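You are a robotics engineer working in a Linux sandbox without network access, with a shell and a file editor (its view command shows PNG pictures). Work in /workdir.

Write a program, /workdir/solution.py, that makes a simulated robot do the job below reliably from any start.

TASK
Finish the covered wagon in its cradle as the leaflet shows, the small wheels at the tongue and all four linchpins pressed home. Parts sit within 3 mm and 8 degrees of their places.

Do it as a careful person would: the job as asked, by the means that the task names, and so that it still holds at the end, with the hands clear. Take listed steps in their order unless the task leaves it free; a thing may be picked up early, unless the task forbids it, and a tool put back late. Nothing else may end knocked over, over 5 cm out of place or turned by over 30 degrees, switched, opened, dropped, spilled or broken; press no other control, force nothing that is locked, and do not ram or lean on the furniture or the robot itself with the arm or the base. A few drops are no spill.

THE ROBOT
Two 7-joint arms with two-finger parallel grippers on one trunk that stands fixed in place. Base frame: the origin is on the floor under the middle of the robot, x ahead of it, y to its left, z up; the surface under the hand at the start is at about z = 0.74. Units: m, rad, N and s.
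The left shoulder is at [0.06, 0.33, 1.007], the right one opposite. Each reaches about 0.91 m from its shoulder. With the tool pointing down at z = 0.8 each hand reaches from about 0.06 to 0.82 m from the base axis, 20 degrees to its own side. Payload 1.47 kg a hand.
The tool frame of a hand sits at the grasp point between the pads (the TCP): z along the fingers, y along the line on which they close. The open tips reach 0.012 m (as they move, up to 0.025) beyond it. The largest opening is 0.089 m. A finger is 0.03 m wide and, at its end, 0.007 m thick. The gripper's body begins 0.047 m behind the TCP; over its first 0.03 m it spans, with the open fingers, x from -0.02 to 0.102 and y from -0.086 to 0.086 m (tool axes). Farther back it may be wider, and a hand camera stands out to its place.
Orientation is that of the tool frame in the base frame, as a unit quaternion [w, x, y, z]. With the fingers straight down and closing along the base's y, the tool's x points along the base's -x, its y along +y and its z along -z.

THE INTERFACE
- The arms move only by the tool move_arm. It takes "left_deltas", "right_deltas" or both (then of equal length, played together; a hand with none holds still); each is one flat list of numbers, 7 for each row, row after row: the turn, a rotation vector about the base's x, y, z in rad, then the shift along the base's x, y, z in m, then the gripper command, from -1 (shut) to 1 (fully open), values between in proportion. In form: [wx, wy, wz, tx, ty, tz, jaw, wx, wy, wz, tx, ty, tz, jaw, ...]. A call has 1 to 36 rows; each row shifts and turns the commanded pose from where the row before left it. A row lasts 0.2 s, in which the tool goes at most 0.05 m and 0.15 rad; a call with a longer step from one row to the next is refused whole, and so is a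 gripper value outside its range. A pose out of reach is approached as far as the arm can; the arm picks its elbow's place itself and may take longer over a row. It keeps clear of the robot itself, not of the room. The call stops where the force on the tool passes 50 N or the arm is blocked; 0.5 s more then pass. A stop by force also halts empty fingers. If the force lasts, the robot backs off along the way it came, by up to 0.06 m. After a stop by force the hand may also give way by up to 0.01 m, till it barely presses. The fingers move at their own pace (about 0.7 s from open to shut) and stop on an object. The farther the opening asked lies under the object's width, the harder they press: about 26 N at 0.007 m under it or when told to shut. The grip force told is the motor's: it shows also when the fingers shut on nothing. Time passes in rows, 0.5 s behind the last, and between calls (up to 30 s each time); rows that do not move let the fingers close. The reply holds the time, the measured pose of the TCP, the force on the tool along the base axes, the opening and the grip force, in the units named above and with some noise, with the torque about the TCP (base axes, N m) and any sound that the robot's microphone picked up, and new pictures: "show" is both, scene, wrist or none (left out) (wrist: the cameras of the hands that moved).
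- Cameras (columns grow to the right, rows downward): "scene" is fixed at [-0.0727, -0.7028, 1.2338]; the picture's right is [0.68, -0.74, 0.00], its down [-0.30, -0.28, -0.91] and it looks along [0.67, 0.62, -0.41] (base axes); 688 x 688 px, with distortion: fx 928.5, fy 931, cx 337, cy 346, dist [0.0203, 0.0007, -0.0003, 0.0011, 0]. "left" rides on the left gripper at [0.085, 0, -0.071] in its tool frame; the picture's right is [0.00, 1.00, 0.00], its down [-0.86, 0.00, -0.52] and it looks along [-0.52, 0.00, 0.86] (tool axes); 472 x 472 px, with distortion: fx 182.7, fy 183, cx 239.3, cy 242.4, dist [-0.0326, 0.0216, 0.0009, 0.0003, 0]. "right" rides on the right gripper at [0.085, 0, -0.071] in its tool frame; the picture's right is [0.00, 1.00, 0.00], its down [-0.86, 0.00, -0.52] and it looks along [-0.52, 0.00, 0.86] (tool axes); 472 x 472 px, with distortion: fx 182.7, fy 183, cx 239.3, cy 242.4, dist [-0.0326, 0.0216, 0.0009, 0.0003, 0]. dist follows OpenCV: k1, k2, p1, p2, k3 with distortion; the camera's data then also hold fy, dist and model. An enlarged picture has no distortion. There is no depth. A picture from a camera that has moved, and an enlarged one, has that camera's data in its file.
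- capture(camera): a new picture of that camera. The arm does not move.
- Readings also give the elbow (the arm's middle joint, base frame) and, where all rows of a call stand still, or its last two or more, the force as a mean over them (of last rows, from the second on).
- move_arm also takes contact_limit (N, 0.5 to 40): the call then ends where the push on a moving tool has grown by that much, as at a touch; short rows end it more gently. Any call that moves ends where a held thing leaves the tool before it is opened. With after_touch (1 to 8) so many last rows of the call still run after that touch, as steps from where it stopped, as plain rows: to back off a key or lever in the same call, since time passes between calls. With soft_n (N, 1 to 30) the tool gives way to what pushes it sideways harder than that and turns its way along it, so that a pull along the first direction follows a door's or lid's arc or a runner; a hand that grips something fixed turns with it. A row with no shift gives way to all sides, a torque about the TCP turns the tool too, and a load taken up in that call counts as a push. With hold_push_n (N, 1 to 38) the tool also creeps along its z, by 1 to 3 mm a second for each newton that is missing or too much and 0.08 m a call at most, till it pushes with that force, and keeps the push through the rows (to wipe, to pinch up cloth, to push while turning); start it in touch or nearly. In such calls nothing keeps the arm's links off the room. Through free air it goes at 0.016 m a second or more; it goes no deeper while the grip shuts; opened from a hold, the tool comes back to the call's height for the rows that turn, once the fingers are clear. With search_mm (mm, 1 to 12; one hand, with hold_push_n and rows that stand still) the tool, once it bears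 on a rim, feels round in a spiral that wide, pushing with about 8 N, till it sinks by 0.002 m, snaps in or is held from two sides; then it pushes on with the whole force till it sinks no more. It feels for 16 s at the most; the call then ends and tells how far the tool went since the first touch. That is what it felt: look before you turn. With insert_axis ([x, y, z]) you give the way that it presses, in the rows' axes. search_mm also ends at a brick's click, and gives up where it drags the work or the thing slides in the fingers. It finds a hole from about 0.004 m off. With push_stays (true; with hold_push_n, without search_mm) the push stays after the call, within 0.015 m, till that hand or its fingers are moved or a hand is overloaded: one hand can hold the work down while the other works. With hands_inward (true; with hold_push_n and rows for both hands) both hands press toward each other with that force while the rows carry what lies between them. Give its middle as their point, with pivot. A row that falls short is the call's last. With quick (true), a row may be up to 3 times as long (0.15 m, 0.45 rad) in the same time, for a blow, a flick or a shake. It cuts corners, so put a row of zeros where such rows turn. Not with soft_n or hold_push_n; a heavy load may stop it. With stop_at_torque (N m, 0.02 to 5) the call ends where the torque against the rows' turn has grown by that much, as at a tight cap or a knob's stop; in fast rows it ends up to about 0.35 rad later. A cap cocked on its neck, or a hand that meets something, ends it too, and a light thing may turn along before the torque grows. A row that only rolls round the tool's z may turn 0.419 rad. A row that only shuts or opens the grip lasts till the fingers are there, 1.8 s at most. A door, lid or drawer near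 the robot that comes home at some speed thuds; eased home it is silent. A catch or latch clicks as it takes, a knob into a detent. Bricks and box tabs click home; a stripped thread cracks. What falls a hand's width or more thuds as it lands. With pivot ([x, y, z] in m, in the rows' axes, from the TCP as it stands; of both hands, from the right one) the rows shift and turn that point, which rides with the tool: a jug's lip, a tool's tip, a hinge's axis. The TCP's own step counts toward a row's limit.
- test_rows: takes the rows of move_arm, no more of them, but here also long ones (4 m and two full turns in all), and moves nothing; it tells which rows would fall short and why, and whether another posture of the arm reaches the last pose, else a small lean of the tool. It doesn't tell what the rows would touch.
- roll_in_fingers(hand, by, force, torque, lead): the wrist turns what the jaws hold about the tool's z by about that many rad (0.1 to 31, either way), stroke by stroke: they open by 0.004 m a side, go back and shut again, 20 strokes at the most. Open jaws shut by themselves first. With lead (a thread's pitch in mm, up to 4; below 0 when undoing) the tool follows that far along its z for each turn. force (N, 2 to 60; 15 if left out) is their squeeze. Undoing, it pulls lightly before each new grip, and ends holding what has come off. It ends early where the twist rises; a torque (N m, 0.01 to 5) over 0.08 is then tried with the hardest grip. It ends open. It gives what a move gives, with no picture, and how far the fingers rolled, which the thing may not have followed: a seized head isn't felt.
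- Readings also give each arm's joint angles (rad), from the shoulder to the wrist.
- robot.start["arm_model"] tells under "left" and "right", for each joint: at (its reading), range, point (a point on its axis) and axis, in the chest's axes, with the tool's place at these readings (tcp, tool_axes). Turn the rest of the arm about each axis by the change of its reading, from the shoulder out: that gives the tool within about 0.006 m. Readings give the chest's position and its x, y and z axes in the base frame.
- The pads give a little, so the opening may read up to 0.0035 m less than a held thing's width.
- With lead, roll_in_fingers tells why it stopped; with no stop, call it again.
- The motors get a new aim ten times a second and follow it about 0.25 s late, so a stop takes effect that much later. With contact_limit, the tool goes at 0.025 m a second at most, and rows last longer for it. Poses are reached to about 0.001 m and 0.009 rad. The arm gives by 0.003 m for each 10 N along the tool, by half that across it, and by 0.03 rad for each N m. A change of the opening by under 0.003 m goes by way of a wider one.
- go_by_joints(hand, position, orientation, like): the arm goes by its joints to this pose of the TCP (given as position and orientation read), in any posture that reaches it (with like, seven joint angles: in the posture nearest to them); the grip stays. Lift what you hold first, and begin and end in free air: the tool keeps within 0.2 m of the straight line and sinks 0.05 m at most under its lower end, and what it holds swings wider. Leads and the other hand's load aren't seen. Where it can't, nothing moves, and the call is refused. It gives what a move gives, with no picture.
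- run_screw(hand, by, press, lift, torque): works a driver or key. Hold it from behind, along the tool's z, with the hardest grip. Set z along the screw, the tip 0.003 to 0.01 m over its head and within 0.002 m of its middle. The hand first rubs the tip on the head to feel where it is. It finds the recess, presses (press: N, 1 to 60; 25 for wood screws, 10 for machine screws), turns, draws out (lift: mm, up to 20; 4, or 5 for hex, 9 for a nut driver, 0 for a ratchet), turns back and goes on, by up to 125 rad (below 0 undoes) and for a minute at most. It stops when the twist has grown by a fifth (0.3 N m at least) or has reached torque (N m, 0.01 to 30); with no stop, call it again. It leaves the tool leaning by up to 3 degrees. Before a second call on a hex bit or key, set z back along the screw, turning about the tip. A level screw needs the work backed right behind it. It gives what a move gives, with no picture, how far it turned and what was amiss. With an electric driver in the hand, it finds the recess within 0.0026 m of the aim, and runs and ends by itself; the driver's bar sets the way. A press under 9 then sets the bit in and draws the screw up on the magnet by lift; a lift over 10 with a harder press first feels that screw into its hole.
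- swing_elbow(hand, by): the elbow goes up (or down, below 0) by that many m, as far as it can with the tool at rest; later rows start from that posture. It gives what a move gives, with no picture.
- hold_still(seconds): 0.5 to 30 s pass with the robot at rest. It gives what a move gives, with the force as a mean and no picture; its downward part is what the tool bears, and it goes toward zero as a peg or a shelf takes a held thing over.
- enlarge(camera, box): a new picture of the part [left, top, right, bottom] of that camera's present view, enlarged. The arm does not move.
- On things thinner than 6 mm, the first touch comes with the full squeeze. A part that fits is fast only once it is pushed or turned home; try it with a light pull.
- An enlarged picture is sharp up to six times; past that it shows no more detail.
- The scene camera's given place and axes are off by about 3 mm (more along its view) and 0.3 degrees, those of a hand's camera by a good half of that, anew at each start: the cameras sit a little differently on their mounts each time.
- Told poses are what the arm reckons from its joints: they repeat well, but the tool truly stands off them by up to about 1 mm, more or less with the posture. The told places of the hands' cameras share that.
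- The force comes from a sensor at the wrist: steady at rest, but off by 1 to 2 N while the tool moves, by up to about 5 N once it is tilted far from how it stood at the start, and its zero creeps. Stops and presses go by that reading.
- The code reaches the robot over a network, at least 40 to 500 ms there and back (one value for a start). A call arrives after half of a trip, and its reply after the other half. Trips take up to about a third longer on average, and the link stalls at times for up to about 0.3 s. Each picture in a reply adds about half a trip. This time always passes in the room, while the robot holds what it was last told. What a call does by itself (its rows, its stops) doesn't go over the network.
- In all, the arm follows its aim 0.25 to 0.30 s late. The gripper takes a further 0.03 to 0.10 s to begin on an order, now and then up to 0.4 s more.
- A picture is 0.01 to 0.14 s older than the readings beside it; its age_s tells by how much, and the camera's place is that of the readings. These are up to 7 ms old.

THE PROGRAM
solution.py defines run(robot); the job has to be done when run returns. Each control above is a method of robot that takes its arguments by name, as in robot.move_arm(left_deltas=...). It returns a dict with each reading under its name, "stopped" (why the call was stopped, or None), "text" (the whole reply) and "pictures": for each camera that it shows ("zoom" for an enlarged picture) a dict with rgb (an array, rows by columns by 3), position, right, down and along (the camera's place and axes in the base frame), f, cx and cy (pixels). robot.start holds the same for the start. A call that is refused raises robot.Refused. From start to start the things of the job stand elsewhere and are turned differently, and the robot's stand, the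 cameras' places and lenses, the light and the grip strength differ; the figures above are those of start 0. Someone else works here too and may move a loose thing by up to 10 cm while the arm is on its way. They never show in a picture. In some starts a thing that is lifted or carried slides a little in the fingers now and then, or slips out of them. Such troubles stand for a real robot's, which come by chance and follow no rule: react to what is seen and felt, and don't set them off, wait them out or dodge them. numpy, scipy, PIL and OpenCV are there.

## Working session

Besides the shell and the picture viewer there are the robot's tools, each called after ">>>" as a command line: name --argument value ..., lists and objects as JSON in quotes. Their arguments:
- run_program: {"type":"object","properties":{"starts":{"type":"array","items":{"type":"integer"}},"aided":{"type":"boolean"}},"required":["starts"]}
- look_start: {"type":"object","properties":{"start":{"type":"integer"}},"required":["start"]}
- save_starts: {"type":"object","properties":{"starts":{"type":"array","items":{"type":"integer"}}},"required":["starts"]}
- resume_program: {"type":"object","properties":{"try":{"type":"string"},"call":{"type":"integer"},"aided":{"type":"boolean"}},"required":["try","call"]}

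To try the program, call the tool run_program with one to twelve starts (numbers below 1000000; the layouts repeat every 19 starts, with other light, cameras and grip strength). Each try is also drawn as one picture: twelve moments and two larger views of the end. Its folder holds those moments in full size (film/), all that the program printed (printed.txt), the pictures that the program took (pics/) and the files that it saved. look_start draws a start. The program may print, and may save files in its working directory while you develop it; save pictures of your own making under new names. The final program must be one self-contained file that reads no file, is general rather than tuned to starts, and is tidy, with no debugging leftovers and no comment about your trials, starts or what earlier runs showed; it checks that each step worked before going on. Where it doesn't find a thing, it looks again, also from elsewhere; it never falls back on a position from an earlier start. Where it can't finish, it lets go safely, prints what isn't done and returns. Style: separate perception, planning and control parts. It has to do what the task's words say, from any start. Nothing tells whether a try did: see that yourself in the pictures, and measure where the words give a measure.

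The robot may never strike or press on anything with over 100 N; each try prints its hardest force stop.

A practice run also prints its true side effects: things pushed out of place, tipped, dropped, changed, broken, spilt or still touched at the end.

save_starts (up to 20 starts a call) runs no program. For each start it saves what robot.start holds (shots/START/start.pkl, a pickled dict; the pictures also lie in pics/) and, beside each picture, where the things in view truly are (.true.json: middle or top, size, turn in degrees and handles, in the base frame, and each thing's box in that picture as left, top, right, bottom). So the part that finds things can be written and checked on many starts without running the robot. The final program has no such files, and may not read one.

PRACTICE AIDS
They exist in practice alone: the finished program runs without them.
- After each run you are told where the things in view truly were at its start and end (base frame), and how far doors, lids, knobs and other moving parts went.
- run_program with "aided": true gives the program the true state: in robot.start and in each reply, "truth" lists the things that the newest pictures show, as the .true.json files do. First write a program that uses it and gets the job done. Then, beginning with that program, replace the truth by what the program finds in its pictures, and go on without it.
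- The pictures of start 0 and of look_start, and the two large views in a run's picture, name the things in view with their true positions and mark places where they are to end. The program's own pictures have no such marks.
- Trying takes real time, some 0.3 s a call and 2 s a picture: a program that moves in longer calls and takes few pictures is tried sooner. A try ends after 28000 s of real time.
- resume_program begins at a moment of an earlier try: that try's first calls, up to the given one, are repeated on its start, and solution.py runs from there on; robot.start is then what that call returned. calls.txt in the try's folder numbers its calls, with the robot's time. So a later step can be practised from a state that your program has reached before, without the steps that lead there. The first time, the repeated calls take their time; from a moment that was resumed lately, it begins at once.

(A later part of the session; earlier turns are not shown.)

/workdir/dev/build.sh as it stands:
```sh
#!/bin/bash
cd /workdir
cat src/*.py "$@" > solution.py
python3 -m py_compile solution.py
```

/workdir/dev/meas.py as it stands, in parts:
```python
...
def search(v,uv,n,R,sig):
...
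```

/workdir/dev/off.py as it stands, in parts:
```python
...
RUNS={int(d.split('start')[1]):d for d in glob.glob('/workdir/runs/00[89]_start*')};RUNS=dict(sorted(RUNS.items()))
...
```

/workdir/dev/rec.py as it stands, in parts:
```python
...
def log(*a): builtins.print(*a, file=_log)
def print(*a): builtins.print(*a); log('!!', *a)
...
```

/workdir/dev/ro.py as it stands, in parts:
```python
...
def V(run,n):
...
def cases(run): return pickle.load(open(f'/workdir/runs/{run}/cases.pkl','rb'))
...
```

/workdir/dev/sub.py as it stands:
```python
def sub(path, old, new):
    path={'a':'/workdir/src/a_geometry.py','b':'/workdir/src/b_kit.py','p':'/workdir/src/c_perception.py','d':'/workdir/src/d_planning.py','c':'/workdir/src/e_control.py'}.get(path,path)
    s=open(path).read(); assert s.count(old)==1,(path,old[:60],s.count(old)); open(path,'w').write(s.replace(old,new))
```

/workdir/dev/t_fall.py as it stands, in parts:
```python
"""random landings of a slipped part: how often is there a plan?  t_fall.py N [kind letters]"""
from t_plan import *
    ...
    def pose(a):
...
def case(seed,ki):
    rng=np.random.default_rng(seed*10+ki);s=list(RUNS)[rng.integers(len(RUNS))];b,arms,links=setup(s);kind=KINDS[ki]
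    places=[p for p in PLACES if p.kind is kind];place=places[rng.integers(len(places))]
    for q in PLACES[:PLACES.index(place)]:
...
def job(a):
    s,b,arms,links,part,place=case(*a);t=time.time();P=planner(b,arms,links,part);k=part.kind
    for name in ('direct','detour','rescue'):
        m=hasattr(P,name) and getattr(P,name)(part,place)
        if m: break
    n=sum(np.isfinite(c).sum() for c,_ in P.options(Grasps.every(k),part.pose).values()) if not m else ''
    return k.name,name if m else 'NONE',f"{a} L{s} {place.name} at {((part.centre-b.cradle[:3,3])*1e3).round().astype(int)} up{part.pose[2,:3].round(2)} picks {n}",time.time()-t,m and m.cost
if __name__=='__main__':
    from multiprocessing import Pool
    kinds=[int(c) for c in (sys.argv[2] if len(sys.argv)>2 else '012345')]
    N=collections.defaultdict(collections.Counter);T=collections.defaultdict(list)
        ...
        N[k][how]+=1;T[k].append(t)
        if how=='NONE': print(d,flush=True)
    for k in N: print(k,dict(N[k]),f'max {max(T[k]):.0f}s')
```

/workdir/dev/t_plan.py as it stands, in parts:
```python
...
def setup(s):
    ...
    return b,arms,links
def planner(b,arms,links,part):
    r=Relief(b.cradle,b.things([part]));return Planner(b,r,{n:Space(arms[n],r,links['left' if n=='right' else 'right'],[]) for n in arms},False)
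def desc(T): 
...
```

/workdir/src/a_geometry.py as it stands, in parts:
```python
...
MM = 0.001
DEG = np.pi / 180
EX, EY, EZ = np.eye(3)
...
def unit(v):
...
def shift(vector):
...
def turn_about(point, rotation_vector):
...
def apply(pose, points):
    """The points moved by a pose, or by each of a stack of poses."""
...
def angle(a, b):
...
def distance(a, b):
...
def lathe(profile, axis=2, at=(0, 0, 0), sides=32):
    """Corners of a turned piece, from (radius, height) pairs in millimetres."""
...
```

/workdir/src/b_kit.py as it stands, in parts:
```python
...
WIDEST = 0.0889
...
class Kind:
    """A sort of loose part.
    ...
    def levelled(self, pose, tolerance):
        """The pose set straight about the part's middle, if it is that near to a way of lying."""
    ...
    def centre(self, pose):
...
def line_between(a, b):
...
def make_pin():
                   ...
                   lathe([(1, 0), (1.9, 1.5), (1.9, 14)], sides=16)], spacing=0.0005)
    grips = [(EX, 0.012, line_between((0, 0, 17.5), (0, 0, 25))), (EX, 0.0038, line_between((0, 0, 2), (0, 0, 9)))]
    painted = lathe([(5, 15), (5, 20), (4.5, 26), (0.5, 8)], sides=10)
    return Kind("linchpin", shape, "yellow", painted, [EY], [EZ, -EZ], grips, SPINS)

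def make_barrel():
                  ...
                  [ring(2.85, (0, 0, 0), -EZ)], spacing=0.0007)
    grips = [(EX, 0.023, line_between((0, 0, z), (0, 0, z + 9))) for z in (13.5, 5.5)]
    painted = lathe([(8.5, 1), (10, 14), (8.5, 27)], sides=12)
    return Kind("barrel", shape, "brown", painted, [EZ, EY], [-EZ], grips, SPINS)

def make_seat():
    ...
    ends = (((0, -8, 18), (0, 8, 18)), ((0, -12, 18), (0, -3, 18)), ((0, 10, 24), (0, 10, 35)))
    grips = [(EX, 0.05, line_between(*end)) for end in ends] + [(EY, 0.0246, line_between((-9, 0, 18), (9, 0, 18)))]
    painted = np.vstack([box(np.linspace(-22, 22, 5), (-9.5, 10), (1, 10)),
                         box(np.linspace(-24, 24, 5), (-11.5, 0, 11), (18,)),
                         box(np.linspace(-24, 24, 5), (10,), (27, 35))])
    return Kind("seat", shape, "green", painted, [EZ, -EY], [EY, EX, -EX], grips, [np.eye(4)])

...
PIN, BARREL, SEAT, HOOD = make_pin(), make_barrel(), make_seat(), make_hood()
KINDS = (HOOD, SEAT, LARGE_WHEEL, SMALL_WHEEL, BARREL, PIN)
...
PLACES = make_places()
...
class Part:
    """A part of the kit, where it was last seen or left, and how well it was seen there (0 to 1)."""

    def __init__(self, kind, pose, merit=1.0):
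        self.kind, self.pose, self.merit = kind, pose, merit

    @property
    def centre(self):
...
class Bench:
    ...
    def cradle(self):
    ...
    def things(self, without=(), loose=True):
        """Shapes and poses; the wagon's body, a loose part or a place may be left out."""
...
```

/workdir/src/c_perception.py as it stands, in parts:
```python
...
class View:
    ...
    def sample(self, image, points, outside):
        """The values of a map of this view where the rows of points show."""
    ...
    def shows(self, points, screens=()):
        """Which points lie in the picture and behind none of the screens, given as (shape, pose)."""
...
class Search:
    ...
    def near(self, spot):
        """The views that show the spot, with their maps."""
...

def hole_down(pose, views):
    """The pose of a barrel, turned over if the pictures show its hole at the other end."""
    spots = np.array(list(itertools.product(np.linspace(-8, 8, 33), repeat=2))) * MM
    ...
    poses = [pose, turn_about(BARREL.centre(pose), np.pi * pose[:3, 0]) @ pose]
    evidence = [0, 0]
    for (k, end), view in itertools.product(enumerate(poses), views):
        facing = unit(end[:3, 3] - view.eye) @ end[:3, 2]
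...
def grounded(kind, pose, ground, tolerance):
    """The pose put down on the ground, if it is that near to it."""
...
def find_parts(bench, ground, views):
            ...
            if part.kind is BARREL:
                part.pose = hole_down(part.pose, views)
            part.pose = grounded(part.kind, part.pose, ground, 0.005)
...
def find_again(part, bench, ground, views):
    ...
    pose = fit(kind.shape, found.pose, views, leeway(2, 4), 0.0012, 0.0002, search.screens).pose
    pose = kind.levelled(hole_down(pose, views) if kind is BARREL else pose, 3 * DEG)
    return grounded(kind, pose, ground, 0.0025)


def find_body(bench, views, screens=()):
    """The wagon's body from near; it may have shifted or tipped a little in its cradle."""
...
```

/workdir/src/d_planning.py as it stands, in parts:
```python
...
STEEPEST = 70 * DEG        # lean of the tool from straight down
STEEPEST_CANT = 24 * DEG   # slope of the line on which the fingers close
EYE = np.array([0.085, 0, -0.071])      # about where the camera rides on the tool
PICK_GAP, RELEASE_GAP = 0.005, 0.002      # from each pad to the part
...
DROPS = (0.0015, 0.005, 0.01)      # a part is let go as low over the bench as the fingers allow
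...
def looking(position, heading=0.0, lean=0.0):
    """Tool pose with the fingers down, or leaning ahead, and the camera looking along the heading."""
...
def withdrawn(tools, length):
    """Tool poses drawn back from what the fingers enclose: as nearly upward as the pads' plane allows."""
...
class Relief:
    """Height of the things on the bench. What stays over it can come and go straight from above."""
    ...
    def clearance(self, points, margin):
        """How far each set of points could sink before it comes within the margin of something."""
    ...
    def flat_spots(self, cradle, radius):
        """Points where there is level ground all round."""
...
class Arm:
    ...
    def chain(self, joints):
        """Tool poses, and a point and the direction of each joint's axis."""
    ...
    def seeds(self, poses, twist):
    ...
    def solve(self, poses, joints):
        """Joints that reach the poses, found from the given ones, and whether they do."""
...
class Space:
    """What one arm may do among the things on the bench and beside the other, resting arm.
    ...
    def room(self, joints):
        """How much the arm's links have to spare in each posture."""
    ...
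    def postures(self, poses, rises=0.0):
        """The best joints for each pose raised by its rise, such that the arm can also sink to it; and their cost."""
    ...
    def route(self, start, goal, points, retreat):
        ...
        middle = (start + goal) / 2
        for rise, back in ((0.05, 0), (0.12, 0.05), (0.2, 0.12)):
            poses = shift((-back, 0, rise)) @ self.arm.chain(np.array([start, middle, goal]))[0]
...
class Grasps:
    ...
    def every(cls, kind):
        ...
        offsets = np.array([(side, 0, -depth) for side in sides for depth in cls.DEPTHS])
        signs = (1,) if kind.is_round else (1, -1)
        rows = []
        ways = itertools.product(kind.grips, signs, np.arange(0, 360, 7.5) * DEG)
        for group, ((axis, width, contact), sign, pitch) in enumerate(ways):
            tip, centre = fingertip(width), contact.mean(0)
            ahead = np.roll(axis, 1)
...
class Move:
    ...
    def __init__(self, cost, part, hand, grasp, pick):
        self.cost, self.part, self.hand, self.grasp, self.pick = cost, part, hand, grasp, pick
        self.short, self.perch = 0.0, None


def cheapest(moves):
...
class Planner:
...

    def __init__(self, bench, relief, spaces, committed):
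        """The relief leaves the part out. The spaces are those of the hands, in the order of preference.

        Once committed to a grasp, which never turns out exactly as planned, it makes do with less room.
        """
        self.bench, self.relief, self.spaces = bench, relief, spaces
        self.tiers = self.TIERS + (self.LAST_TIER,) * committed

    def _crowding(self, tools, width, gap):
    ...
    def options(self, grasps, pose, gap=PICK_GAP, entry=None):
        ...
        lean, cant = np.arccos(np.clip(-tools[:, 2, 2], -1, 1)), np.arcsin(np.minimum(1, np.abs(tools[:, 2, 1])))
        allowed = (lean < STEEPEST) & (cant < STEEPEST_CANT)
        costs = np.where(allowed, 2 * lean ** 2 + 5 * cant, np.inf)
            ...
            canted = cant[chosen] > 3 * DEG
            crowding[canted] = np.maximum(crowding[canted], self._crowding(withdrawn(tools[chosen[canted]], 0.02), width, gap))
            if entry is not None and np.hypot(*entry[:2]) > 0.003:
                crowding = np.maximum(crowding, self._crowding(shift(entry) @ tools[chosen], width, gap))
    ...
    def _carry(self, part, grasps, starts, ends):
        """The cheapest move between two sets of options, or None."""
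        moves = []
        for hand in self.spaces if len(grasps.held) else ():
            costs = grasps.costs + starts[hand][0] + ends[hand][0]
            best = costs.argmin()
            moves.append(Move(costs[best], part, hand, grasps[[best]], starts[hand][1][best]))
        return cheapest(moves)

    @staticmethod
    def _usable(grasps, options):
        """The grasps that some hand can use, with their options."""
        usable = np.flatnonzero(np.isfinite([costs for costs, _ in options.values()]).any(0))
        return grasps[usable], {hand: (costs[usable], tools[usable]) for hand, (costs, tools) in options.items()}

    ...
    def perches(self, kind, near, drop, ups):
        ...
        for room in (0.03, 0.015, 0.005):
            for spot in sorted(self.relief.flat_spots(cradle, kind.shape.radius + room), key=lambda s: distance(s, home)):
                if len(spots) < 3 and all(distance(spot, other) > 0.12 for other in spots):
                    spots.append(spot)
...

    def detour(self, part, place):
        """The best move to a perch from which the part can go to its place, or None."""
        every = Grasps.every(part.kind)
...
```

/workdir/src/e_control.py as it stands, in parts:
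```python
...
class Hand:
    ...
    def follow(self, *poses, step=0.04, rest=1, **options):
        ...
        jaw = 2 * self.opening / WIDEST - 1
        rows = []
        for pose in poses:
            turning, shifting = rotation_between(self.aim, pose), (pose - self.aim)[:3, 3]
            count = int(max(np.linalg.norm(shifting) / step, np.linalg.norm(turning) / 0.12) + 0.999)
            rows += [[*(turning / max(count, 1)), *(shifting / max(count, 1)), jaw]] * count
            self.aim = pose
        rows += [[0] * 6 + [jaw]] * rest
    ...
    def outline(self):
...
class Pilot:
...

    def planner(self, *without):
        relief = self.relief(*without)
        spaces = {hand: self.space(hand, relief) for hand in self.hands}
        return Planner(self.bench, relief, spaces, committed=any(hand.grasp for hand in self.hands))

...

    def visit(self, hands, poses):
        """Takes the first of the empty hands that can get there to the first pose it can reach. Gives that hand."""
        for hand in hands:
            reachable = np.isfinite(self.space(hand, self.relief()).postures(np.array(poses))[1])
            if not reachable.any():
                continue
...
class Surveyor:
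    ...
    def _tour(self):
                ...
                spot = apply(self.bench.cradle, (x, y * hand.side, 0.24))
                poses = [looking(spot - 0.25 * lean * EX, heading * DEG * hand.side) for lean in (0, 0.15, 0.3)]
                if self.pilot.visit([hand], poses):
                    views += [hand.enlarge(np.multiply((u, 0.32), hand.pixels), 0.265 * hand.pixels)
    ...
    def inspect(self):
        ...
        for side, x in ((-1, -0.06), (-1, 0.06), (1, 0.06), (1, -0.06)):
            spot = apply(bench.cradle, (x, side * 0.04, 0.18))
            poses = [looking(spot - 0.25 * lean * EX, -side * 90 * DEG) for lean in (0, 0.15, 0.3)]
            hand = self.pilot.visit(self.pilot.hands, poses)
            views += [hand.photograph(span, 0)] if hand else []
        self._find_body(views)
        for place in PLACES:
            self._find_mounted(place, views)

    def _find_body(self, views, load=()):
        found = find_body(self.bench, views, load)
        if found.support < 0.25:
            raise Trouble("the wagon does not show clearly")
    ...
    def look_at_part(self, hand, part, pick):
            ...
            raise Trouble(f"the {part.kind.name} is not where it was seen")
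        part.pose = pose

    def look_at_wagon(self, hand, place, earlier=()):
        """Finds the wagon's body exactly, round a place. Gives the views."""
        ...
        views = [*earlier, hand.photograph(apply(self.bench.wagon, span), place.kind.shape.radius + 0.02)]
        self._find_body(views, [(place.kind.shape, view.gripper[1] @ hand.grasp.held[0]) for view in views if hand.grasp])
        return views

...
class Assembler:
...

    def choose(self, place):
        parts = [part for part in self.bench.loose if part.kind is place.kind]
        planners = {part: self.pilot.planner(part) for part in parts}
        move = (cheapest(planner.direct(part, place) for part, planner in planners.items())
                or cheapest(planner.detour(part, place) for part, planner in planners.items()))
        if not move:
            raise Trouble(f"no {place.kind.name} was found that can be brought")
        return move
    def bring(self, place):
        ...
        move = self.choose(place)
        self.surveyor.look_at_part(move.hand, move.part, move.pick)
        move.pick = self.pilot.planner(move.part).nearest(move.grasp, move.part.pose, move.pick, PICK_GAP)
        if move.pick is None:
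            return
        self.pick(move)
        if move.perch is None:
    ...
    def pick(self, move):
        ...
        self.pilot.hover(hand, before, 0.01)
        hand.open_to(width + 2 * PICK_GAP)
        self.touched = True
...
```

```bash
cd /workdir/dev; cat > t_hole.py <<'E'
from ro import *
spots = np.array(list(itertools.product(np.linspace(-8, 8, 33), repeat=2))) * MM
spots = np.c_[spots, 0 * spots[:, 0]][np.hypot(*spots.T) < 0.008]
middle = np.hypot(*spots[:, :2].T) < 0.0045
def ev(pose,views,tag):
    for k,end in enumerate([pose, turn_about(BARREL.centre(pose), np.pi * pose[:3, 0]) @ pose]):
        o=[]
        for view in views:
            facing = unit(end[:3, 3] - view.eye) @ end[:3, 2]
            if facing > 0.15 and view.shows(end[None, :3, 3], [view.gripper])[0]:
                light = view.sample(view.rgb, apply(end, spots), 0)[0, :, 0] + 6
                o.append(f"v{view.number} f{facing:.2f} L{np.median(light):.0f} d{np.log(np.median(light) / np.percentile(light[middle], 20)):.2f} px{view.focal/distance(view.eye,end[:3,3])*0.0057:.0f}")
        if o: print(tag,'HOLE' if k==0 else 'flat',' | '.join(o))
run='016_start17';C=cases(run)
ref=[c for c in C if c['f']=='again' and c['views'][0]==167][0]['out']
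def same(P): return P if P[:3,2]@ref[:3,2]>0 else turn_about(BARREL.centre(P), np.pi * P[:3, 0]) @ P
for c in C:
    if c['f']=='parts' and c['views'][0]==141: ev(same([p for k,p in c['out'] if KINDS[k] is BARREL][0]),[V(run,n) for n in c['views']],'survey')
    if c['f']=='again' and 157<=c['views'][0]<=167: ev(same(c['out']),[V(run,n) for n in c['views']],'near')
for run in ('013_start31','016_start10','016_start11'):
    for c in cases(run):
        if c['f']=='again' and KINDS[c['bench']['loose'][c['part']][0]] is BARREL and c['out'] is not None: ev(c['out'],[V(run,n) for n in c['views']],run[-2:]+f" t{angle(c['out'][:3,2],EZ)/DEG:.0f}")
        if c['f']=='parts' and run=='013_start31' and c['views'][0]==4:
            for k,p in c['out']:
                if KINDS[k] is BARREL: ev(p,[V(run,n) for n in c['views']],f"survey t{angle(p[:3,2],EZ)/DEG:.0f}")
E
export OMP_NUM_THREADS=1; python3 t_hole.py
```

```text
survey HOLE v141 f0.51 L257 d0.03 px4 | v143 f0.63 L221 d0.02 px4
survey flat v150 f0.54 L29 d0.20 px5 | v152 f0.40 L25 d0.20 px6
near flat v157 f0.45 L26 d0.04 px38 | v158 f0.38 L24 d0.05 px32
near HOLE v159 f0.16 L23 d0.04 px36
near flat v161 f0.48 L23 d0.05 px39 | v162 f0.41 L26 d0.03 px33
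near HOLE v163 f0.16 L20 d0.02 px36
near flat v165 f0.49 L24 d0.06 px38 | v166 f0.41 L29 d0.04 px33
near flat v167 f0.68 L20 d0.05 px39 | v168 f0.57 L25 d0.04 px35
survey t180 HOLE v5 f0.90 L107 d0.77 px6 | v8 f0.88 L110 d0.74 px6
survey t0 flat v13 f0.98 L45 d0.10 px7 | v18 f0.84 L103 d0.06 px6
31 t0 flat v106 f0.89 L40 d0.17 px40 | v107 f0.86 L34 d0.08 px33
31 t180 HOLE v113 f0.61 L122 d1.92 px38 | v114 f0.64 L118 d1.89 px35
10 t0 flat v141 f0.88 L46 d0.07 px40 | v142 f0.85 L79 d0.18 px34
10 t0 flat v163 f0.92 L61 d0.10 px40 | v164 f0.89 L92 d0.06 px34
11 t0 flat v126 f0.71 L31 d0.08 px39 | v127 f0.72 L36 d0.26 px36
11 t0 flat v148 f0.82 L39 d0.08 px40 | v149 f0.81 L108 d0.09 px35
11 t0 flat v155 f0.77 L59 d0.30 px39 | v156 f0.77 L110 d0.03 px36
```

```bash
cd /workdir/dev; python3 - <<'E'
from sub import sub
# barrel direction
sub('p','''def hole_down(pose, views):
    """The pose of a barrel, turned over if the pictures show its hole at the other end."""''','''def hole_down(pose, views, screens, expected):
    """The pose of a barrel, turned so that its hole is where the pictures show it, else its axis is as expected."""''')
sub('p','''    evidence = [0, 0]
''','''    evidence = [0.02 * end[:3, 2] @ expected for end in poses]
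''')
sub('p','''view.shows(end[None, :3, 3], [view.gripper])[0]:''','''view.shows(end[None, :3, 3], [view.gripper, *screens])[0]:''')
sub('p','''hole_down(part.pose, views)''','''hole_down(part.pose, views, bench.things(loose=False), EZ)''')
sub('p','''    pose = kind.levelled(hole_down(pose, views) if kind is BARREL else pose, 3 * DEG)
    return grounded(kind, pose, ground, 0.0025)
''','''    if kind is BARREL:
        pose = hole_down(pose, views, search.screens, part.pose[:3, 2])
    return grounded(kind, kind.levelled(pose, 3 * DEG), ground, 0.0025)
''')
# more grips
sub('b','''    grips = [(EX, 0.012, line_between((0, 0, 17.5), (0, 0, 25))), (EX, 0.0038, line_between((0, 0, 2), (0, 0, 9)))]
''','''    grips = [(EX, 0.012, line_between((0, 0, 17.5), (0, 0, 25))), (EX, 0.0038, line_between((0, 0, 2), (0, 0, 9))),
             (EZ, 0.027, lathe([(2, 13.5)], sides=8))]
''')
sub('b','''for z in (13.5, 5.5)]
''','''for z in (13.5, 5.5)]
    grips.append((EZ, 0.028, lathe([(5, 14)], sides=8)))
''')
sub('b','''    grips = [(EX, 0.05, line_between(*end)) for end in ends] + [(EY, 0.0246, line_between((-9, 0, 18), (9, 0, 18)))]
''','''    grips = [(EX, 0.05, line_between(*end)) for end in ends]
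    grips += [(EY, 0.0246, line_between((-9, 0, 18), (9, 0, 18))), (EZ, 0.02, line_between((-9, -3, 10), (9, -3, 10)))]
''')
sub('b','''    return Kind("seat", shape, "green", painted, [EZ, -EY], [EY, EX, -EX], grips, [np.eye(4)])''','''    upside_down = unit((0, 16, -20.2))
    return Kind("seat", shape, "green", painted, [EZ, -EY], [EY, EX, -EX, upside_down], grips, [np.eye(4)])''')
sub('b','''    """A part of the kit, where it was last seen or left, and how well it was seen there (0 to 1)."""

    def __init__(self, kind, pose, merit=1.0):
        self.kind, self.pose, self.merit = kind, pose, merit
''','''    """A part of the kit, where it was last seen or left, how well it was seen there (0 to 1) and whether from near."""

    def __init__(self, kind, pose, merit=1.0):
        self.kind, self.pose, self.merit, self.examined = kind, pose, merit, False
''')
sub('d','''        signs = (1,) if kind.is_round else (1, -1)
        rows = []
        ways = itertools.product(kind.grips, signs, np.arange(0, 360, 7.5) * DEG)
        for group, ((axis, width, contact), sign, pitch) in enumerate(ways):
''','''        rows = []
        ways = itertools.product(kind.grips, (1, -1), np.arange(0, 360, 7.5) * DEG)
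        for group, ((axis, width, contact), sign, pitch) in enumerate(ways):
            if kind.is_round and (pitch > 10 * DEG if axis[2] else sign < 0):      # a twin gives the same
                continue
''')
sub('d','''STEEPEST_CANT = 24 * DEG   # slope of the line on which the fingers close
''','''CANT, UTMOST_CANT = 24 * DEG, 40 * DEG      # slope of the line on which the fingers close
''')
sub('d','''    def __init__(self, bench, relief, spaces, committed):
        """The relief leaves the part out. The spaces are those of the hands, in the order of preference.

        Once committed to a grasp, which never turns out exactly as planned, it makes do with less room.
        """
        self.bench, self.relief, self.spaces = bench, relief, spaces
        self.tiers = self.TIERS + (self.LAST_TIER,) * committed
''','''    def __init__(self, bench, relief, spaces, tight):
        """The relief leaves the part out. The spaces are those of the hands, in the order of preference.

        A tight planner makes do with less room: for a part in a corner, or one that is in the fingers already.
        """
        self.bench, self.relief, self.spaces = bench, relief, spaces
        self.tiers, self.cant = (self.TIERS + (self.LAST_TIER,), UTMOST_CANT) if tight else (self.TIERS, CANT)
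''')
sub('d','''(cant < STEEPEST_CANT)''','''(cant < self.cant)''')
sub('d','''            crowding[canted] = np.maximum(crowding[canted], self._crowding(withdrawn(tools[chosen[canted]], 0.02), width, gap))
''','''            drawn_back = withdrawn(tools[chosen[canted]], 0.02)
            crowding[canted] = np.maximum(crowding[canted], self._crowding(drawn_back, width, gap))
''')
sub('d','''        self.short, self.perch = 0.0, None
''','''        self.short, self.perch, self.gap = 0.0, None, PICK_GAP
''')
sub('d','''            for spot in sorted(self.relief.flat_spots(cradle, kind.shape.radius + room), key=lambda s: distance(s, home)):
''','''            flat = self.relief.flat_spots(cradle, kind.shape.radius + room)
            for spot in sorted(flat, key=lambda spot: distance(spot, home)):
''')
sub('d','''    def detour(self, part, place):
''','''    def _perchings(self, part, grasps, starts, drop, ups):
        """The best move to each of the perches that the grasps can serve."""
        for pose in self.perches(part.kind, part.centre, drop, ups) if len(grasps.held) else ():
            move = self._carry(part, grasps, starts, self.options(grasps, pose, RELEASE_GAP))
            if move:
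                move.perch = pose
                yield move

    def detour(self, part, place):
''')
sub('d','''        moves = []
        for drop in DROPS if len(first.held) and len(second.held) else ():
            for pose in self.perches(part.kind, part.centre, drop, part.kind.steady):
                move = self._carry(part, first, starts, self.options(first, pose, RELEASE_GAP))
                onward = move and self._carry(part, second, self.options(second, shift(-drop * EZ) @ pose), ends)
                if onward:
                    move.cost, move.perch = move.cost + onward.cost, pose
                    moves.append(move)
            if moves:
                break
        return cheapest(moves)
''','''        for drop in DROPS if len(second.held) else ():
            moves = list(self._perchings(part, first, starts, drop, part.kind.steady))
            for move in moves:
                onward = self._carry(part, second, self.options(second, shift(-drop * EZ) @ move.perch), ends)
                move.cost += onward.cost if onward else np.inf
            if cheapest(moves):
                return cheapest(moves)
        return None

    def rescue(self, part):
        """The best move that gets a part out of a corner and onto as good a side as can be, or None."""
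        every = Grasps.every(part.kind)
        grasps, starts = self._usable(every, self.options(every, part.pose, RELEASE_GAP))
        for up, drop in itertools.product(part.kind.rests, DROPS):
            move = cheapest(self._perchings(part, grasps, starts, drop, [up]))
            if move:
                move.gap = RELEASE_GAP
                return move
        return None
''')
sub('c','''    def planner(self, *without):''','''    def planner(self, *without, tight=False):''')
sub('c','''committed=any(hand.grasp for hand in self.hands))''','''tight or any(hand.grasp for hand in self.hands))''')
sub('c','''                or cheapest(planner.detour(part, place) for part, planner in planners.items()))
''','''                or cheapest(planner.detour(part, place) for part, planner in planners.items())
                or cheapest(self.pilot.planner(part, tight=True).rescue(part) for part in parts))
''')
sub('c','''        self.surveyor.look_at_part(move.hand, move.part, move.pick)
        move.pick = self.pilot.planner(move.part).nearest(move.grasp, move.part.pose, move.pick, PICK_GAP)
        if move.pick is None:
            return
''','''        if not move.part.examined:
            self.surveyor.look_at_part(move.hand, move.part, move.pick)
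            planner = self.pilot.planner(move.part, tight=move.gap < PICK_GAP)
            move.pick = planner.nearest(move.grasp, move.part.pose, move.pick, move.gap)
            if move.pick is None:
                return
''')
sub('c','''        hand.open_to(width + 2 * PICK_GAP)''','''        hand.open_to(width + 2 * move.gap)''')
sub('c','''        part.pose = pose

''','''        part.pose, part.examined = pose, True

''')
sub('t_plan.py','def planner(b,arms,links,part):','def planner(b,arms,links,part,tight=False):')
sub('t_plan.py',"for n in arms},False)","for n in arms},tight)")
sub('t_fall.py',"m=hasattr(P,name) and getattr(P,name)(part,place)","m=getattr(P,name)(part,place) if name!='rescue' else planner(b,arms,links,part,True).rescue(part)")
sub('t_fall.py',"        if m: break\n","""        if m: break
    if m and name=='rescue':
        old=part.pose;part.pose=grounded(k,m.perch,P.relief,1)
        if not(P.direct(part,place) or P.detour(part,place)): name='rescue-stuck'
        part.pose=old
""")
sub('t_fall.py',"if how=='NONE'","if how in('NONE','rescue-stuck')")
E
export OMP_NUM_THREADS=1 OPENBLAS_NUM_THREADS=1; time python3 t_fall.py 40
```

```text
(1, 1) L3 seat at [-84 114   9] up[ 0.    0.62 -0.78] picks 
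(10, 1) L5 seat at [-145   51    9] up[-0.    0.62 -0.78] picks 
(19, 1) L1 seat at [-57 129  20] up[ 0.    0.83 -0.56] picks 
(20, 1) L5 seat at [-207   -1    9] up[-0.    0.62 -0.78] picks 
(29, 1) L0 seat at [-77  55  35] up[-1.   -0.    0.03] picks 0
(25, 3) L9 left front wheel at [-67  56  32] up[-0.91  0.06  0.41] picks 0
(3, 5) L1 left rear linchpin at [  -4 -196   15] up[0. 1. 0.] picks 0
(7, 5) L10 left front linchpin at [-18  50  16] up[0. 1. 0.] picks 0
(8, 5) L11 left front linchpin at [ -16 -176   16] up[ 0.47 -0.88 -0.07] picks 0
(15, 5) L1 left rear linchpin at [  15 -213   15] up[0. 1. 0.] picks 0
(21, 5) L16 right rear linchpin at [ 57 -59  15] up[ 0.09 -0.9   0.42] picks 0
(30, 5) L5 right front linchpin at [  51 -184    8] up[ 0.03  0.98 -0.21] picks 0
hood {'detour': 17, 'direct': 22, 'rescue': 1} max 4s
seat {'detour': 8, 'rescue-stuck': 4, 'direct': 22, 'rescue': 5, 'NONE': 1} max 3s
large wheel {'direct': 30, 'detour': 10} max 7s
small wheel {'direct': 34, 'detour': 5, 'NONE': 1} max 5s
barrel {'direct': 28, 'detour': 12} max 8s
linchpin {'detour': 17, 'NONE': 6, 'direct': 15, 'rescue': 2} max 4s
real	3m25.450s
user	6m27.440s
sys	0m15.484s
```

```bash
cd /workdir/dev; python3 - <<'E'
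from sub import sub
sub('t_fall.py',"place=places[rng.integers(len(places))]","place=places[-1]")
sub('t_fall.py',"""        old=part.pose;part.pose=grounded(k,m.perch,P.relief,1)
        if not(P.direct(part,place) or P.detour(part,place)): name='rescue-stuck'
""","""        old=part.pose
        for i in range(3):
            part.pose=grounded(k,m.perch,P.relief,1);via+=f' > {part.pose[2,:3].round(1)}'
            if P.direct(part,place) or P.detour(part,place): break
            m=planner(b,arms,links,part,True).rescue(part) or m
        else: name='rescue-stuck'
""")
sub('t_fall.py',"t=time.time();P=","t=time.time();via='';P=")
sub('t_fall.py',"picks {n}","picks {n} {via}")
sub('t_fall.py',"if how in('NONE','rescue-stuck')","if how in('NONE','rescue-stuck') or d.count('>')>1")
E
export OMP_NUM_THREADS=1 OPENBLAS_NUM_THREADS=1; time python3 t_fall.py 90 15
```

```text
(1, 1) L3 seat at [-84 114   9] up[ 0.    0.62 -0.78] picks   > [ 0.   0.6 -0.8] > [0. 1. 0.]
(10, 1) L5 seat at [-145   51    9] up[-0.    0.62 -0.78] picks   > [0. 1. 0.] > [0. 1. 0.]
(19, 1) L1 seat at [-57 129  20] up[ 0.    0.83 -0.56] picks   > [0. 1. 0.] > [0. 0. 1.]
(20, 1) L5 seat at [-207   -1    9] up[-0.    0.62 -0.78] picks   > [0. 1. 0.] > [0. 1. 0.]
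(29, 1) L0 seat at [-77  55  35] up[-1.   -0.    0.03] picks 0 
(41, 1) L4 seat at [-31  66  25] up[-0.34  0.03 -0.94] picks   > [0. 1. 0.] > [0. 1. 0.]
(9, 5) L7 right rear linchpin at [106  -1   6] up[0. 1. 0.] picks 0 
(16, 5) L9 right rear linchpin at [  78 -178    6] up[-0.    0.95  0.31] picks 0 
(21, 5) L16 right rear linchpin at [ 57 -59  15] up[ 0.09 -0.9   0.42] picks 0 
(78, 5) L12 right rear linchpin at [108 -19  10] up[ 0.76  0.55 -0.35] picks 0 
(81, 5) L17 right rear linchpin at [40 84  6] up[0. 1. 0.] picks 0 
(86, 5) L1 right rear linchpin at [ 63 -79   6] up[0.4  0.86 0.31] picks 0 
seat {'detour': 12, 'rescue': 21, 'direct': 56, 'NONE': 1} max 4s
linchpin {'detour': 44, 'direct': 35, 'NONE': 6, 'rescue': 5} max 5s
real	1m55.533s
user	3m39.794s
sys	0m5.837s
```

```bash
cd /workdir/dev; python3 - <<'E'
from sub import sub
sub('c','''        self._find_body(views)
        for place in PLACES:''','''        self._find_body(views, least=0.1)      # parts that fell on the body may hide much of it
        for place in PLACES:''')
sub('c','''    def _find_body(self, views, load=()):
        found = find_body(self.bench, views, load)
        if found.support < 0.25:''','''    def _find_body(self, views, load=(), least=0.25):
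        found = find_body(self.bench, views, load)
        if found.support < least:''')
sub('c','''        self._find_body(views, [(place.kind.shape, view.gripper[1] @ hand.grasp.held[0]) for view in views if hand.grasp])
''','''        load = [(place.kind.shape, view.gripper[1] @ hand.grasp.held[0]) for view in views if hand.grasp]
        self._find_body(views, load)
''')
sub('c','''    def choose(self, place):
        parts = [part for part in self.bench.loose if part.kind is place.kind]
''','''    def choose(self, place):
        """The next move for a place: straight to it, by way of a perch, out of a corner, or to make room."""
        parts = [part for part in self.bench.loose if part.kind is place.kind]
        neighbours = [other for other, part in itertools.product(self.bench.loose, parts)
                      if other is not part and distance(other.centre, part.centre) < 0.07]
''')
sub('c','''.rescue(part) for part in parts))
''','''.rescue(part) for part in parts)
                or cheapest(self.pilot.planner(part, tight=True).rescue(part) for part in neighbours))
''')
E
cat > t_tour.py <<'E'
from t_plan import *
def job(s):
    b,arms,links=setup(s);r=Relief(b.cradle,b.things());o=''
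    pts=outline(WIDEST)
    for n,side in (('right',-1),('left',1)):
        sp=Space(arms[n],r,links['left' if n=='right' else 'right'],[])
        P=looking((0.32,0.33*side,1.32),np.pi)[None];park=arms[n].solve(P,arms[n].seeds(P,0))[0][0]
        for k,sh in enumerate(Surveyor.SHIFTS):
            j=park
            for i,(x,y,h) in enumerate(np.add(Surveyor.STATIONS,sh)):
                spot=apply(b.cradle,(x,y*side,0.24));poses=np.array([looking(spot-0.25*l*EX,h*DEG*side) for l in (0,.15,.3)])
                J,c=sp.postures(poses)
                if not np.isfinite(c).any(): o+=f' {n[0]}{k}{i}:unreach';continue
                g=J[np.isfinite(c).argmax()]
                if sp.route(j,g,pts,park) is None:
                    path=np.vstack([np.linspace(j,park,16),np.linspace(park,g,16)]);L=arms[n].links(path);f=L[:,:6]
                    be=np.minimum(f[...,1]-r.sides[0],r.sides[1]-f[...,1])
                    o+=f' {n[0]}{k}{i}:noway'+str(np.array([(r.clearance(f,0.07)-0.075).min(),(be-np.linspace(.125,.08,6)).min(),np.linalg.norm(L[:,5:,:2]-arms[n].points[0,:2],axis=2).min()-.17,np.linalg.norm(L[:,:,None]-sp.other_links,axis=3).min()-.17,r.clearance(apply(arms[n].chain(path)[0],pts),.012).min()]).round(2))
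                else: j=g
    return f'{s} {b.cradle[:2,3].round(2)} {o}'
if __name__=='__main__':
    from multiprocessing import Pool
    for o in Pool(2).imap(job,list(RUNS)): print(o,flush=True)
E
export OMP_NUM_THREADS=1 OPENBLAS_NUM_THREADS=1; time python3 t_tour.py
```

```text
0 [ 0.55 -0.04] 
1 [ 0.55 -0.08]  r01:unreach
3 [ 0.45 -0.04]  r20:noway[ 0.3   0.15 -0.02  0.21  0.17] l20:noway[ 0.31  0.09 -0.02  0.24  0.22]
4 [ 0.45 -0.04]  r20:noway[ 0.3   0.15 -0.02  0.21  0.17] l20:noway[ 0.31  0.09 -0.02  0.24  0.21]
5 [ 0.45 -0.08]  l00:unreach
6 [0.5  0.02] 
7 [ 0.7  -0.08]  r00:unreach l11:unreach
8 [ 0.65 -0.04] 
9 [ 0.45 -0.04]  r20:noway[ 0.3   0.15 -0.02  0.21  0.22] l20:noway[ 0.31  0.09 -0.02  0.24  0.22]
10 [0.55 0.02] 
11 [ 0.45 -0.04]  r20:noway[ 0.3   0.16 -0.02  0.21  0.22] l20:noway[ 0.31  0.08 -0.02  0.24  0.23]
12 [ 0.6  -0.08] 
13 [ 0.5  -0.08] 
16 [ 0.5  -0.08] 
17 [0.5  0.02] 
real	0m3.025s
user	0m4.809s
sys	0m0.228s
```

```bash
cd /workdir/dev; python3 - <<'E'
from sub import sub
sub('d','for rise, back in ((0.05, 0), (0.12, 0.05), (0.2, 0.12)):','for rise, back in ((0.05, 0), (0.12, 0.05), (0.05, -0.07), (0.2, 0.12)):')
sub('c','''    def visit(self, hands, poses):
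        """Takes the first of the empty hands that can get there to the first pose it can reach. Gives that hand."""
        for hand in hands:
            reachable = np.isfinite(self.space(hand, self.relief()).postures(np.array(poses))[1])
''','''    def visit(self, hands, spot, heading):
        """Takes the first of the empty hands that can get there near a spot, to look along a heading. Gives it."""
        poses = np.array([looking(spot - back * EX, heading + swerve * DEG)
                          for back in (0, 0.04, 0.075) for swerve in (0, 15, -15)])
        for hand in hands:
            reachable = np.isfinite(self.space(hand, self.relief()).postures(poses)[1])
''')
sub('c','''                poses = [looking(spot - 0.25 * lean * EX, heading * DEG * hand.side) for lean in (0, 0.15, 0.3)]
                if self.pilot.visit([hand], poses):''','''                if self.pilot.visit([hand], spot, heading * DEG * hand.side):''')
sub('c','''            spot = apply(bench.cradle, (x, side * 0.04, 0.18))
            poses = [looking(spot - 0.25 * lean * EX, -side * 90 * DEG) for lean in (0, 0.15, 0.3)]
            hand = self.pilot.visit(self.pilot.hands, poses)
''','''            hand = self.pilot.visit(self.pilot.hands, apply(bench.cradle, (x, side * 0.04, 0.18)), -side * 90 * DEG)
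''')
sub('t_tour.py','poses=np.array([looking(spot-0.25*l*EX,h*DEG*side) for l in (0,.15,.3)])','poses=np.array([looking(spot-l*EX,(h*side+w)*DEG) for l in (0,.04,.075) for w in (0,15,-15)])')
E
export OMP_NUM_THREADS=1 OPENBLAS_NUM_THREADS=1; python3 t_tour.py; time python3 t_plan.py; python3 t_case.py 016_start11 11
```

```text
0 [ 0.55 -0.04] 
1 [ 0.55 -0.08] 
3 [ 0.45 -0.04]  r20:noway[ 0.3   0.15 -0.02  0.21  0.17] l20:noway[ 0.31  0.09 -0.02  0.24  0.22]
4 [ 0.45 -0.04]  r20:noway[ 0.3   0.15 -0.02  0.21  0.17] l20:noway[ 0.31  0.09 -0.02  0.24  0.21]
5 [ 0.45 -0.08] 
6 [0.5  0.02] 
7 [ 0.7  -0.08]  l11:unreach
8 [ 0.65 -0.04] 
9 [ 0.45 -0.04]  r20:noway[ 0.3   0.15 -0.02  0.21  0.22] l20:noway[ 0.31  0.09 -0.02  0.24  0.22]
10 [0.55 0.02] 
11 [ 0.45 -0.04]  r20:noway[ 0.3   0.16 -0.02  0.21  0.22] l20:noway[ 0.31  0.08 -0.02  0.24  0.23]
12 [ 0.6  -0.08] 
13 [ 0.5  -0.08] 
16 [ 0.5  -0.08] 
17 [0.5  0.02] 
0: r0+3 r0+3 r3+0 r3+0 r0+3 l1+3 r3+0 l10+0 r0+2 r1+2 r0! r1+2
1: r0+3 r0+3 r3+0 r3+0 r0+3 r0+3 l3+0 r5+0 r0+2 r1+2 l1! r0+2
3: r0+3 r0+3 r3+0 r3+0 r1+3 r0+3 r3+0 l3+0 r0+2 l1+2 r0! Dr7+3
4: r0+3 r0+3 r3+0 r3+0 r0+3 r0+3 r3+0 r4+0 r0+2 r0+2 Dr4! r2+3
5: r0+3 r0+3 r3+0 r3+0 r1+3 r0+3 r3+0 r3+0 r1+2 l1+2 r0! r0+2
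6: r0+3 r0+3 r3+0 r3+0 r0+3 l1+3 l3+0 Dl13+0 r0+2 l1+2 l1! r0+2
7: r0+3 r2+4 r3+0 r4+0 l1+3 l4+8 r3+0 r9s+1 r1+2 l8+3 l1! r1+2
8: r0+3 r1+3 r3+0 r3+0 l1+3 l2+4 l3+0 l6+0 r1+2 l3+2 r0! r1+2
9: r0+3 r0+3 r3+0 r3+0 r1+3 r0+3 r3+0 r3+0 r0+2 r0+2 l1! r0+3
10: r0+3 r0+3 r3+0 r3+0 r1+3 l1+3 l3+0 l11+0 r0+2 l1+2 l1! r0+2
11: r0+3 r0+3 r3+0 r3+0 r0+3 r0+3 l3+0 Dr15+0 r0+2 r1+2 r0! r0+3
12: r0+3 r0+3 r3+0 r3+0 r0+3 l1+3 l3+0 r4+0 r0+2 Dl10+2 l1! r0+2
13: r0+3 r0+3 r3+0 r3+0 r0+3 r0+3 r4+0 Dr20+0 r0+2 r1+2 l1! r0+2
16: r0+3 r0+3 r3+0 r3+0 r0+3 r0+3 r3+0 l4+0 r0+2 r0+2 r0! r0+2
17: r0+3 r0+3 r3+0 l3+0 r0+3 l1+3 r3+0 r4+0 r0+2 r1+2 r0! r0+2
None
('right', np.float64(4.1), 'lean14 cant2 cam73', 0.0, array([0.26, 0.17, 0.75]))
real	3m58.693s
user	7m18.704s
sys	0m14.954s
```

```bash
cd /workdir/dev; export OMP_NUM_THREADS=1 OPENBLAS_NUM_THREADS=1; python3 - <<'E'
from t_plan import *
b,arms,links=setup(3);r=Relief(b.cradle,b.things());n='right';side=-1;A=arms[n]
sp=Space(A,r,links['left'],[]);P=looking((0.32,0.33*side,1.32),np.pi)[None];park=A.solve(P,A.seeds(P,0))[0][0]
x,y,h=np.add(Surveyor.STATIONS,Surveyor.SHIFTS[2])[0];spot=apply(b.cradle,(x,y*side,0.24))
poses=np.array([looking(spot-l*EX,(h*side+w)*DEG) for l in (0,.04,.075) for w in (0,15,-15)]);J,c=sp.postures(poses);print(c);g=J[np.isfinite(c).argmax()];print(spot,park,g)
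mid=(park+g)/2
poses=shift((0.07,0,0.05))@A.chain(np.array([park,mid,g]))[0];Q,re=A.solve(poses,np.array([park,mid,g]));print(Q,re)
for rt in ([park,g],[park,Q[1],g],[park,*Q,g]):
    path=np.vstack([np.linspace(a,b_,6) for a,b_ in zip(rt,rt[1:])]);print((sp.room(path)*1e3).round())
E
```

```text
[0.24 0.24 0.24  inf  inf  inf  inf  inf  inf]
[ 0.32 -0.35  0.98] [ 0.   -0.33  0.    1.27 -0.    2.21 -0.  ] [-1.38 -1.32  0.8   2.55  0.78  1.74  1.74]
[[ 0.    0.3   0.    0.25  0.    2.59 -0.  ]
 [-0.48 -0.45  0.4   1.57  0.25  1.94  1.1 ]
 [-1.21 -0.83  0.8   2.29  0.56  1.51  2.07]] [False  True  True]
[ 14. -18. -15.  17.  45.  50.]
[14. 18. 24. 32. 43. 56. 56. 48. 52. 59. 60. 50.]
[ 14.  30.  44.  57.  68.  77.  77.  73.  66.  58.  54.  56.  56.  67.  79.  90.  98. 100. 100.  89.  79.  69.  59.  50.]
```

```bash
cd /workdir/dev; python3 - <<'E'
from sub import sub
sub('d','''        middle = (start + goal) / 2
''','''        plain = np.linspace(start, goal, 3)
''')
sub('d','''            poses = shift((-back, 0, rise)) @ self.arm.chain(np.array([start, middle, goal]))[0]
            (first, between, last), reached = self.arm.solve(poses, np.array([start, middle, goal]))
            if reached.all():
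                routes += [[start, between, goal], [start, first, between, last, goal],
                           [start, first, retreat, last, goal]]
''','''            moved, reached = self.arm.solve(shift((-back, 0, rise)) @ self.arm.chain(plain)[0], plain)
            first, between, last = np.where(reached[:, None], moved, plain)
            routes += [[start, between, goal], [start, first, between, last, goal], [start, first, retreat, last, goal]]
''')
sub('d','''                return postures[1:]
''','''                return [b for a, b in zip(postures, postures[1:]) if not np.array_equal(a, b)]
''')
E
export OMP_NUM_THREADS=1 OPENBLAS_NUM_THREADS=1; python3 t_tour.py | awk 'NF>3'
cat > plan1.py <<'E'
_PLAN = {None: {},
 0.3454: {"left rear wheel": 0.35, "right rear linchpin": 0.35, "hood": 0.6},
 0.4211: {"right front wheel": 0.7, "right rear linchpin": 0.7, "seat": 'over'},
 0.3982: {"left front wheel": 'over', "right barrel": 0.85, "seat": 0.3}}
E
cd /workdir; dev/build.sh dev/rec.py dev/drop.py dev/plan1.py
```

```text
0 [ 0.55 -0.04] 
1 [ 0.55 -0.08] 
3 [ 0.45 -0.04] 
4 [ 0.45 -0.04] 
5 [ 0.45 -0.08] 
7 [ 0.7  -0.08]  l11:unreach
8 [ 0.65 -0.04] 
9 [ 0.45 -0.04] 
11 [ 0.45 -0.04] 
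12 [ 0.6  -0.08] 
13 [ 0.5  -0.08] 
16 [ 0.5  -0.08] 
```

>>> run_program --starts '[1,2,16]'

```text
start 1: the program ran to its end; ended at 1622 s after 988 calls; force stops 0; side effects: none; picture: runs/017_start1/film.png
truly, at the start (base frame, m): small wagon wheel middle [0.484, 0.061, 0.772], turned 8.0 degrees; large wagon wheel middle [0.573, 0.072, 0.777], turned -174.0 degrees; water barrel middle [0.499, 0.205, 0.763], turned -10.0 degrees; wagon seat middle [0.415, 0.306, 0.758], turned 132.0 degrees; small wagon wheel middle [0.482, -0.26, 0.772], turned -2.0 degrees; large wagon wheel middle [0.572, -0.26, 0.777], turned -180.0 degrees; water barrel middle [0.703, -0.276, 0.754], turned 62.0 degrees; wagon hood middle [0.46, -0.529, 0.77], turned 158.0 degrees; linchpin middle [0.444, 0.111, 0.762], turned 44.0 degrees; linchpin middle [0.601, 0.185, 0.762], turned -79.0 degrees; linchpin middle [0.438, -0.35, 0.762], turned -136.0 degrees; linchpin middle [0.536, -0.336, 0.762], turned 16.0 degrees; wagon body middle [0.539, -0.085, 0.803], turned -90.0 degrees; wagon cradle middle [0.55, -0.085, 0.781], turned -90.0 degrees; seat and wheel board middle [0.523, 0.136, 0.753], turned -83.0 degrees; hood and wheel board middle [0.53, -0.33, 0.753], turned -90.0 degrees
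truly, at the end (base frame, m): small wagon wheel middle [0.5, -0.125, 0.784], turned 0.0 degrees; large wagon wheel middle [0.595, -0.125, 0.789], turned -180.0 degrees; water barrel middle [0.632, -0.071, 0.822], turned 35.0 degrees; wagon seat middle [0.487, -0.085, 0.826], turned -90.0 degrees; small wagon wheel middle [0.5, -0.045, 0.784], turned -179.0 degrees; large wagon wheel middle [0.595, -0.045, 0.789], turned 180.0 degrees; water barrel middle [0.632, -0.098, 0.822], turned -117.0 degrees; wagon hood middle [0.556, -0.085, 0.851], turned 90.0 degrees; linchpin middle [0.5, -0.138, 0.79], turned -1.0 degrees; linchpin middle [0.595, -0.138, 0.795], turned 57.0 degrees; linchpin middle [0.595, -0.031, 0.795], turned -58.0 degrees; linchpin middle [0.5, -0.031, 0.79], turned -164.0 degrees
truly, parts that move: mitre gauge head turns from 0 (shut) to 60 (open) degrees: -0 at the start, -0 to -0 on the way, -0 at the end
left rear wheel: the large wheel slipped out of the fingers
right rear linchpin: the linchpin slipped out of the fingers
seat: the seat is not where it was seen
hood: the hood slipped out of the fingers
hood: the hood slipped out of the fingers

start 2: the program ran to its end; ended at 797 s after 562 calls; force stops 0; side effects: none; picture: runs/017_start2/film.png
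truly, at the start (base frame, m): small wagon wheel middle [0.387, 0.205, 0.772], turned -6.0 degrees; large wagon wheel middle [0.476, 0.194, 0.777], turned 172.0 degrees; water barrel middle [0.44, 0.314, 0.763], turned -116.0 degrees; wagon seat middle [0.34, 0.114, 0.758], turned 177.0 degrees; small wagon wheel middle [0.397, -0.178, 0.772], turned -3.0 degrees; large wagon wheel middle [0.487, -0.18, 0.777], turned 179.0 degrees; water barrel middle [0.335, -0.118, 0.754], turned 34.0 degrees; wagon hood middle [0.282, -0.291, 0.77], turned -148.0 degrees; linchpin middle [0.317, 0.209, 0.753], turned 123.0 degrees; linchpin middle [0.444, 0.229, 0.762], turned -63.0 degrees; linchpin middle [0.315, -0.203, 0.753], turned -110.0 degrees; linchpin middle [0.466, -0.205, 0.762], turned -178.0 degrees; wagon body middle [0.439, 0.015, 0.803], turned -90.0 degrees; seat and wheel board middle [0.443, 0.268, 0.753], turned -97.0 degrees; wagon cradle middle [0.45, 0.015, 0.781], turned -90.0 degrees; hood and wheel board middle [0.443, -0.249, 0.753], turned -91.0 degrees
truly, at the end (base frame, m): small wagon wheel middle [0.387, 0.205, 0.772], turned -6.0 degrees; large wagon wheel middle [0.495, -0.027, 0.789], turned 173.0 degrees; water barrel middle [0.44, 0.314, 0.763], turned -116.0 degrees; wagon seat middle [0.34, 0.114, 0.758], turned 177.0 degrees; small wagon wheel middle [0.401, -0.024, 0.784], turned 14.0 degrees; large wagon wheel middle [0.487, -0.18, 0.777], turned 179.0 degrees; water barrel middle [0.335, -0.118, 0.754], turned 34.0 degrees; wagon hood middle [0.282, -0.291, 0.77], turned -148.0 degrees; linchpin middle [0.496, -0.038, 0.798], turned -86.0 degrees; linchpin middle [0.401, -0.037, 0.789], turned -52.0 degrees; linchpin middle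 [0.381, -0.145, 0.75], turned -167.0 degrees; linchpin middle [0.466, -0.205, 0.762], turned -178.0 degrees
left front linchpin: the linchpin slipped out of the fingers
Looking round: the left arm was stopped: stopped in row 1 (left hand): the held thing left the tool; the commanded pose is now the measured one
Not done: left rear linchpin, right front wheel, right rear wheel, right front linchpin, right rear linchpin, left barrel, right barrel, seat, hood

start 16: the program ran to its end; ended at 1449 s after 903 calls; force stops 0; side effects: none; picture: runs/017_start16/film.png
truly, at the start (base frame, m): small wagon wheel middle [0.432, 0.09, 0.772], turned 2.0 degrees; large wagon wheel middle [0.522, 0.09, 0.777], turned 179.0 degrees; water barrel middle [0.555, 0.022, 0.754], turned -138.0 degrees; wagon seat middle [0.554, 0.154, 0.767], turned -70.0 degrees; small wagon wheel middle [0.432, -0.26, 0.772], turned 1.0 degrees; large wagon wheel middle [0.522, -0.26, 0.777], turned 180.0 degrees; water barrel middle [0.331, -0.1, 0.754], turned -170.0 degrees; wagon hood middle [0.562, -0.464, 0.774], turned 67.0 degrees; linchpin middle [0.403, 0.171, 0.762], turned 71.0 degrees; linchpin middle [0.506, 0.219, 0.762], turned -91.0 degrees; linchpin middle [0.366, -0.295, 0.753], turned 7.0 degrees; linchpin middle [0.532, -0.34, 0.762], turned 61.0 degrees; wagon body middle [0.489, -0.085, 0.803], turned -90.0 degrees; seat and wheel board middle [0.48, 0.16, 0.753], turned -90.0 degrees; wagon cradle middle [0.5, -0.085, 0.781], turned -90.0 degrees
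truly, at the end (base frame, m): small wagon wheel middle [0.451, -0.125, 0.784], turned -180.0 degrees; large wagon wheel middle [0.546, -0.125, 0.789], turned 0.0 degrees; water barrel middle [0.582, -0.071, 0.822], turned 68.0 degrees; wagon seat middle [0.437, -0.086, 0.826], turned -90.0 degrees; small wagon wheel middle [0.45, -0.046, 0.784], turned -180.0 degrees; large wagon wheel middle [0.545, -0.047, 0.789], turned -180.0 degrees; water barrel middle [0.582, -0.1, 0.822], turned 116.0 degrees; wagon hood middle [0.507, -0.085, 0.851], turned 90.0 degrees; linchpin middle [0.451, -0.139, 0.79], turned -140.0 degrees; linchpin middle [0.45, -0.032, 0.79], turned -60.0 degrees; linchpin middle [0.545, -0.032, 0.795], turned -23.0 degrees; linchpin middle [0.546, -0.139, 0.795], turned 31.0 degrees
truly, parts that move: mitre lock knob turns from 0 (shut) to 120 (open) degrees: -0 at the start, -0 to -0 on the way, -0 at the end; mitre gauge head turns from 0 (shut) to 60 (open) degrees: -0 at the start, -0 to -0 on the way, -0 at the end
left front wheel: the small wheel slipped out of the fingers
right barrel: the barrel slipped out of the fingers
seat: the seat slipped out of the fingers
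seat: the seat sits badly in the fingers
seat: the seat sits badly in the fingers
```

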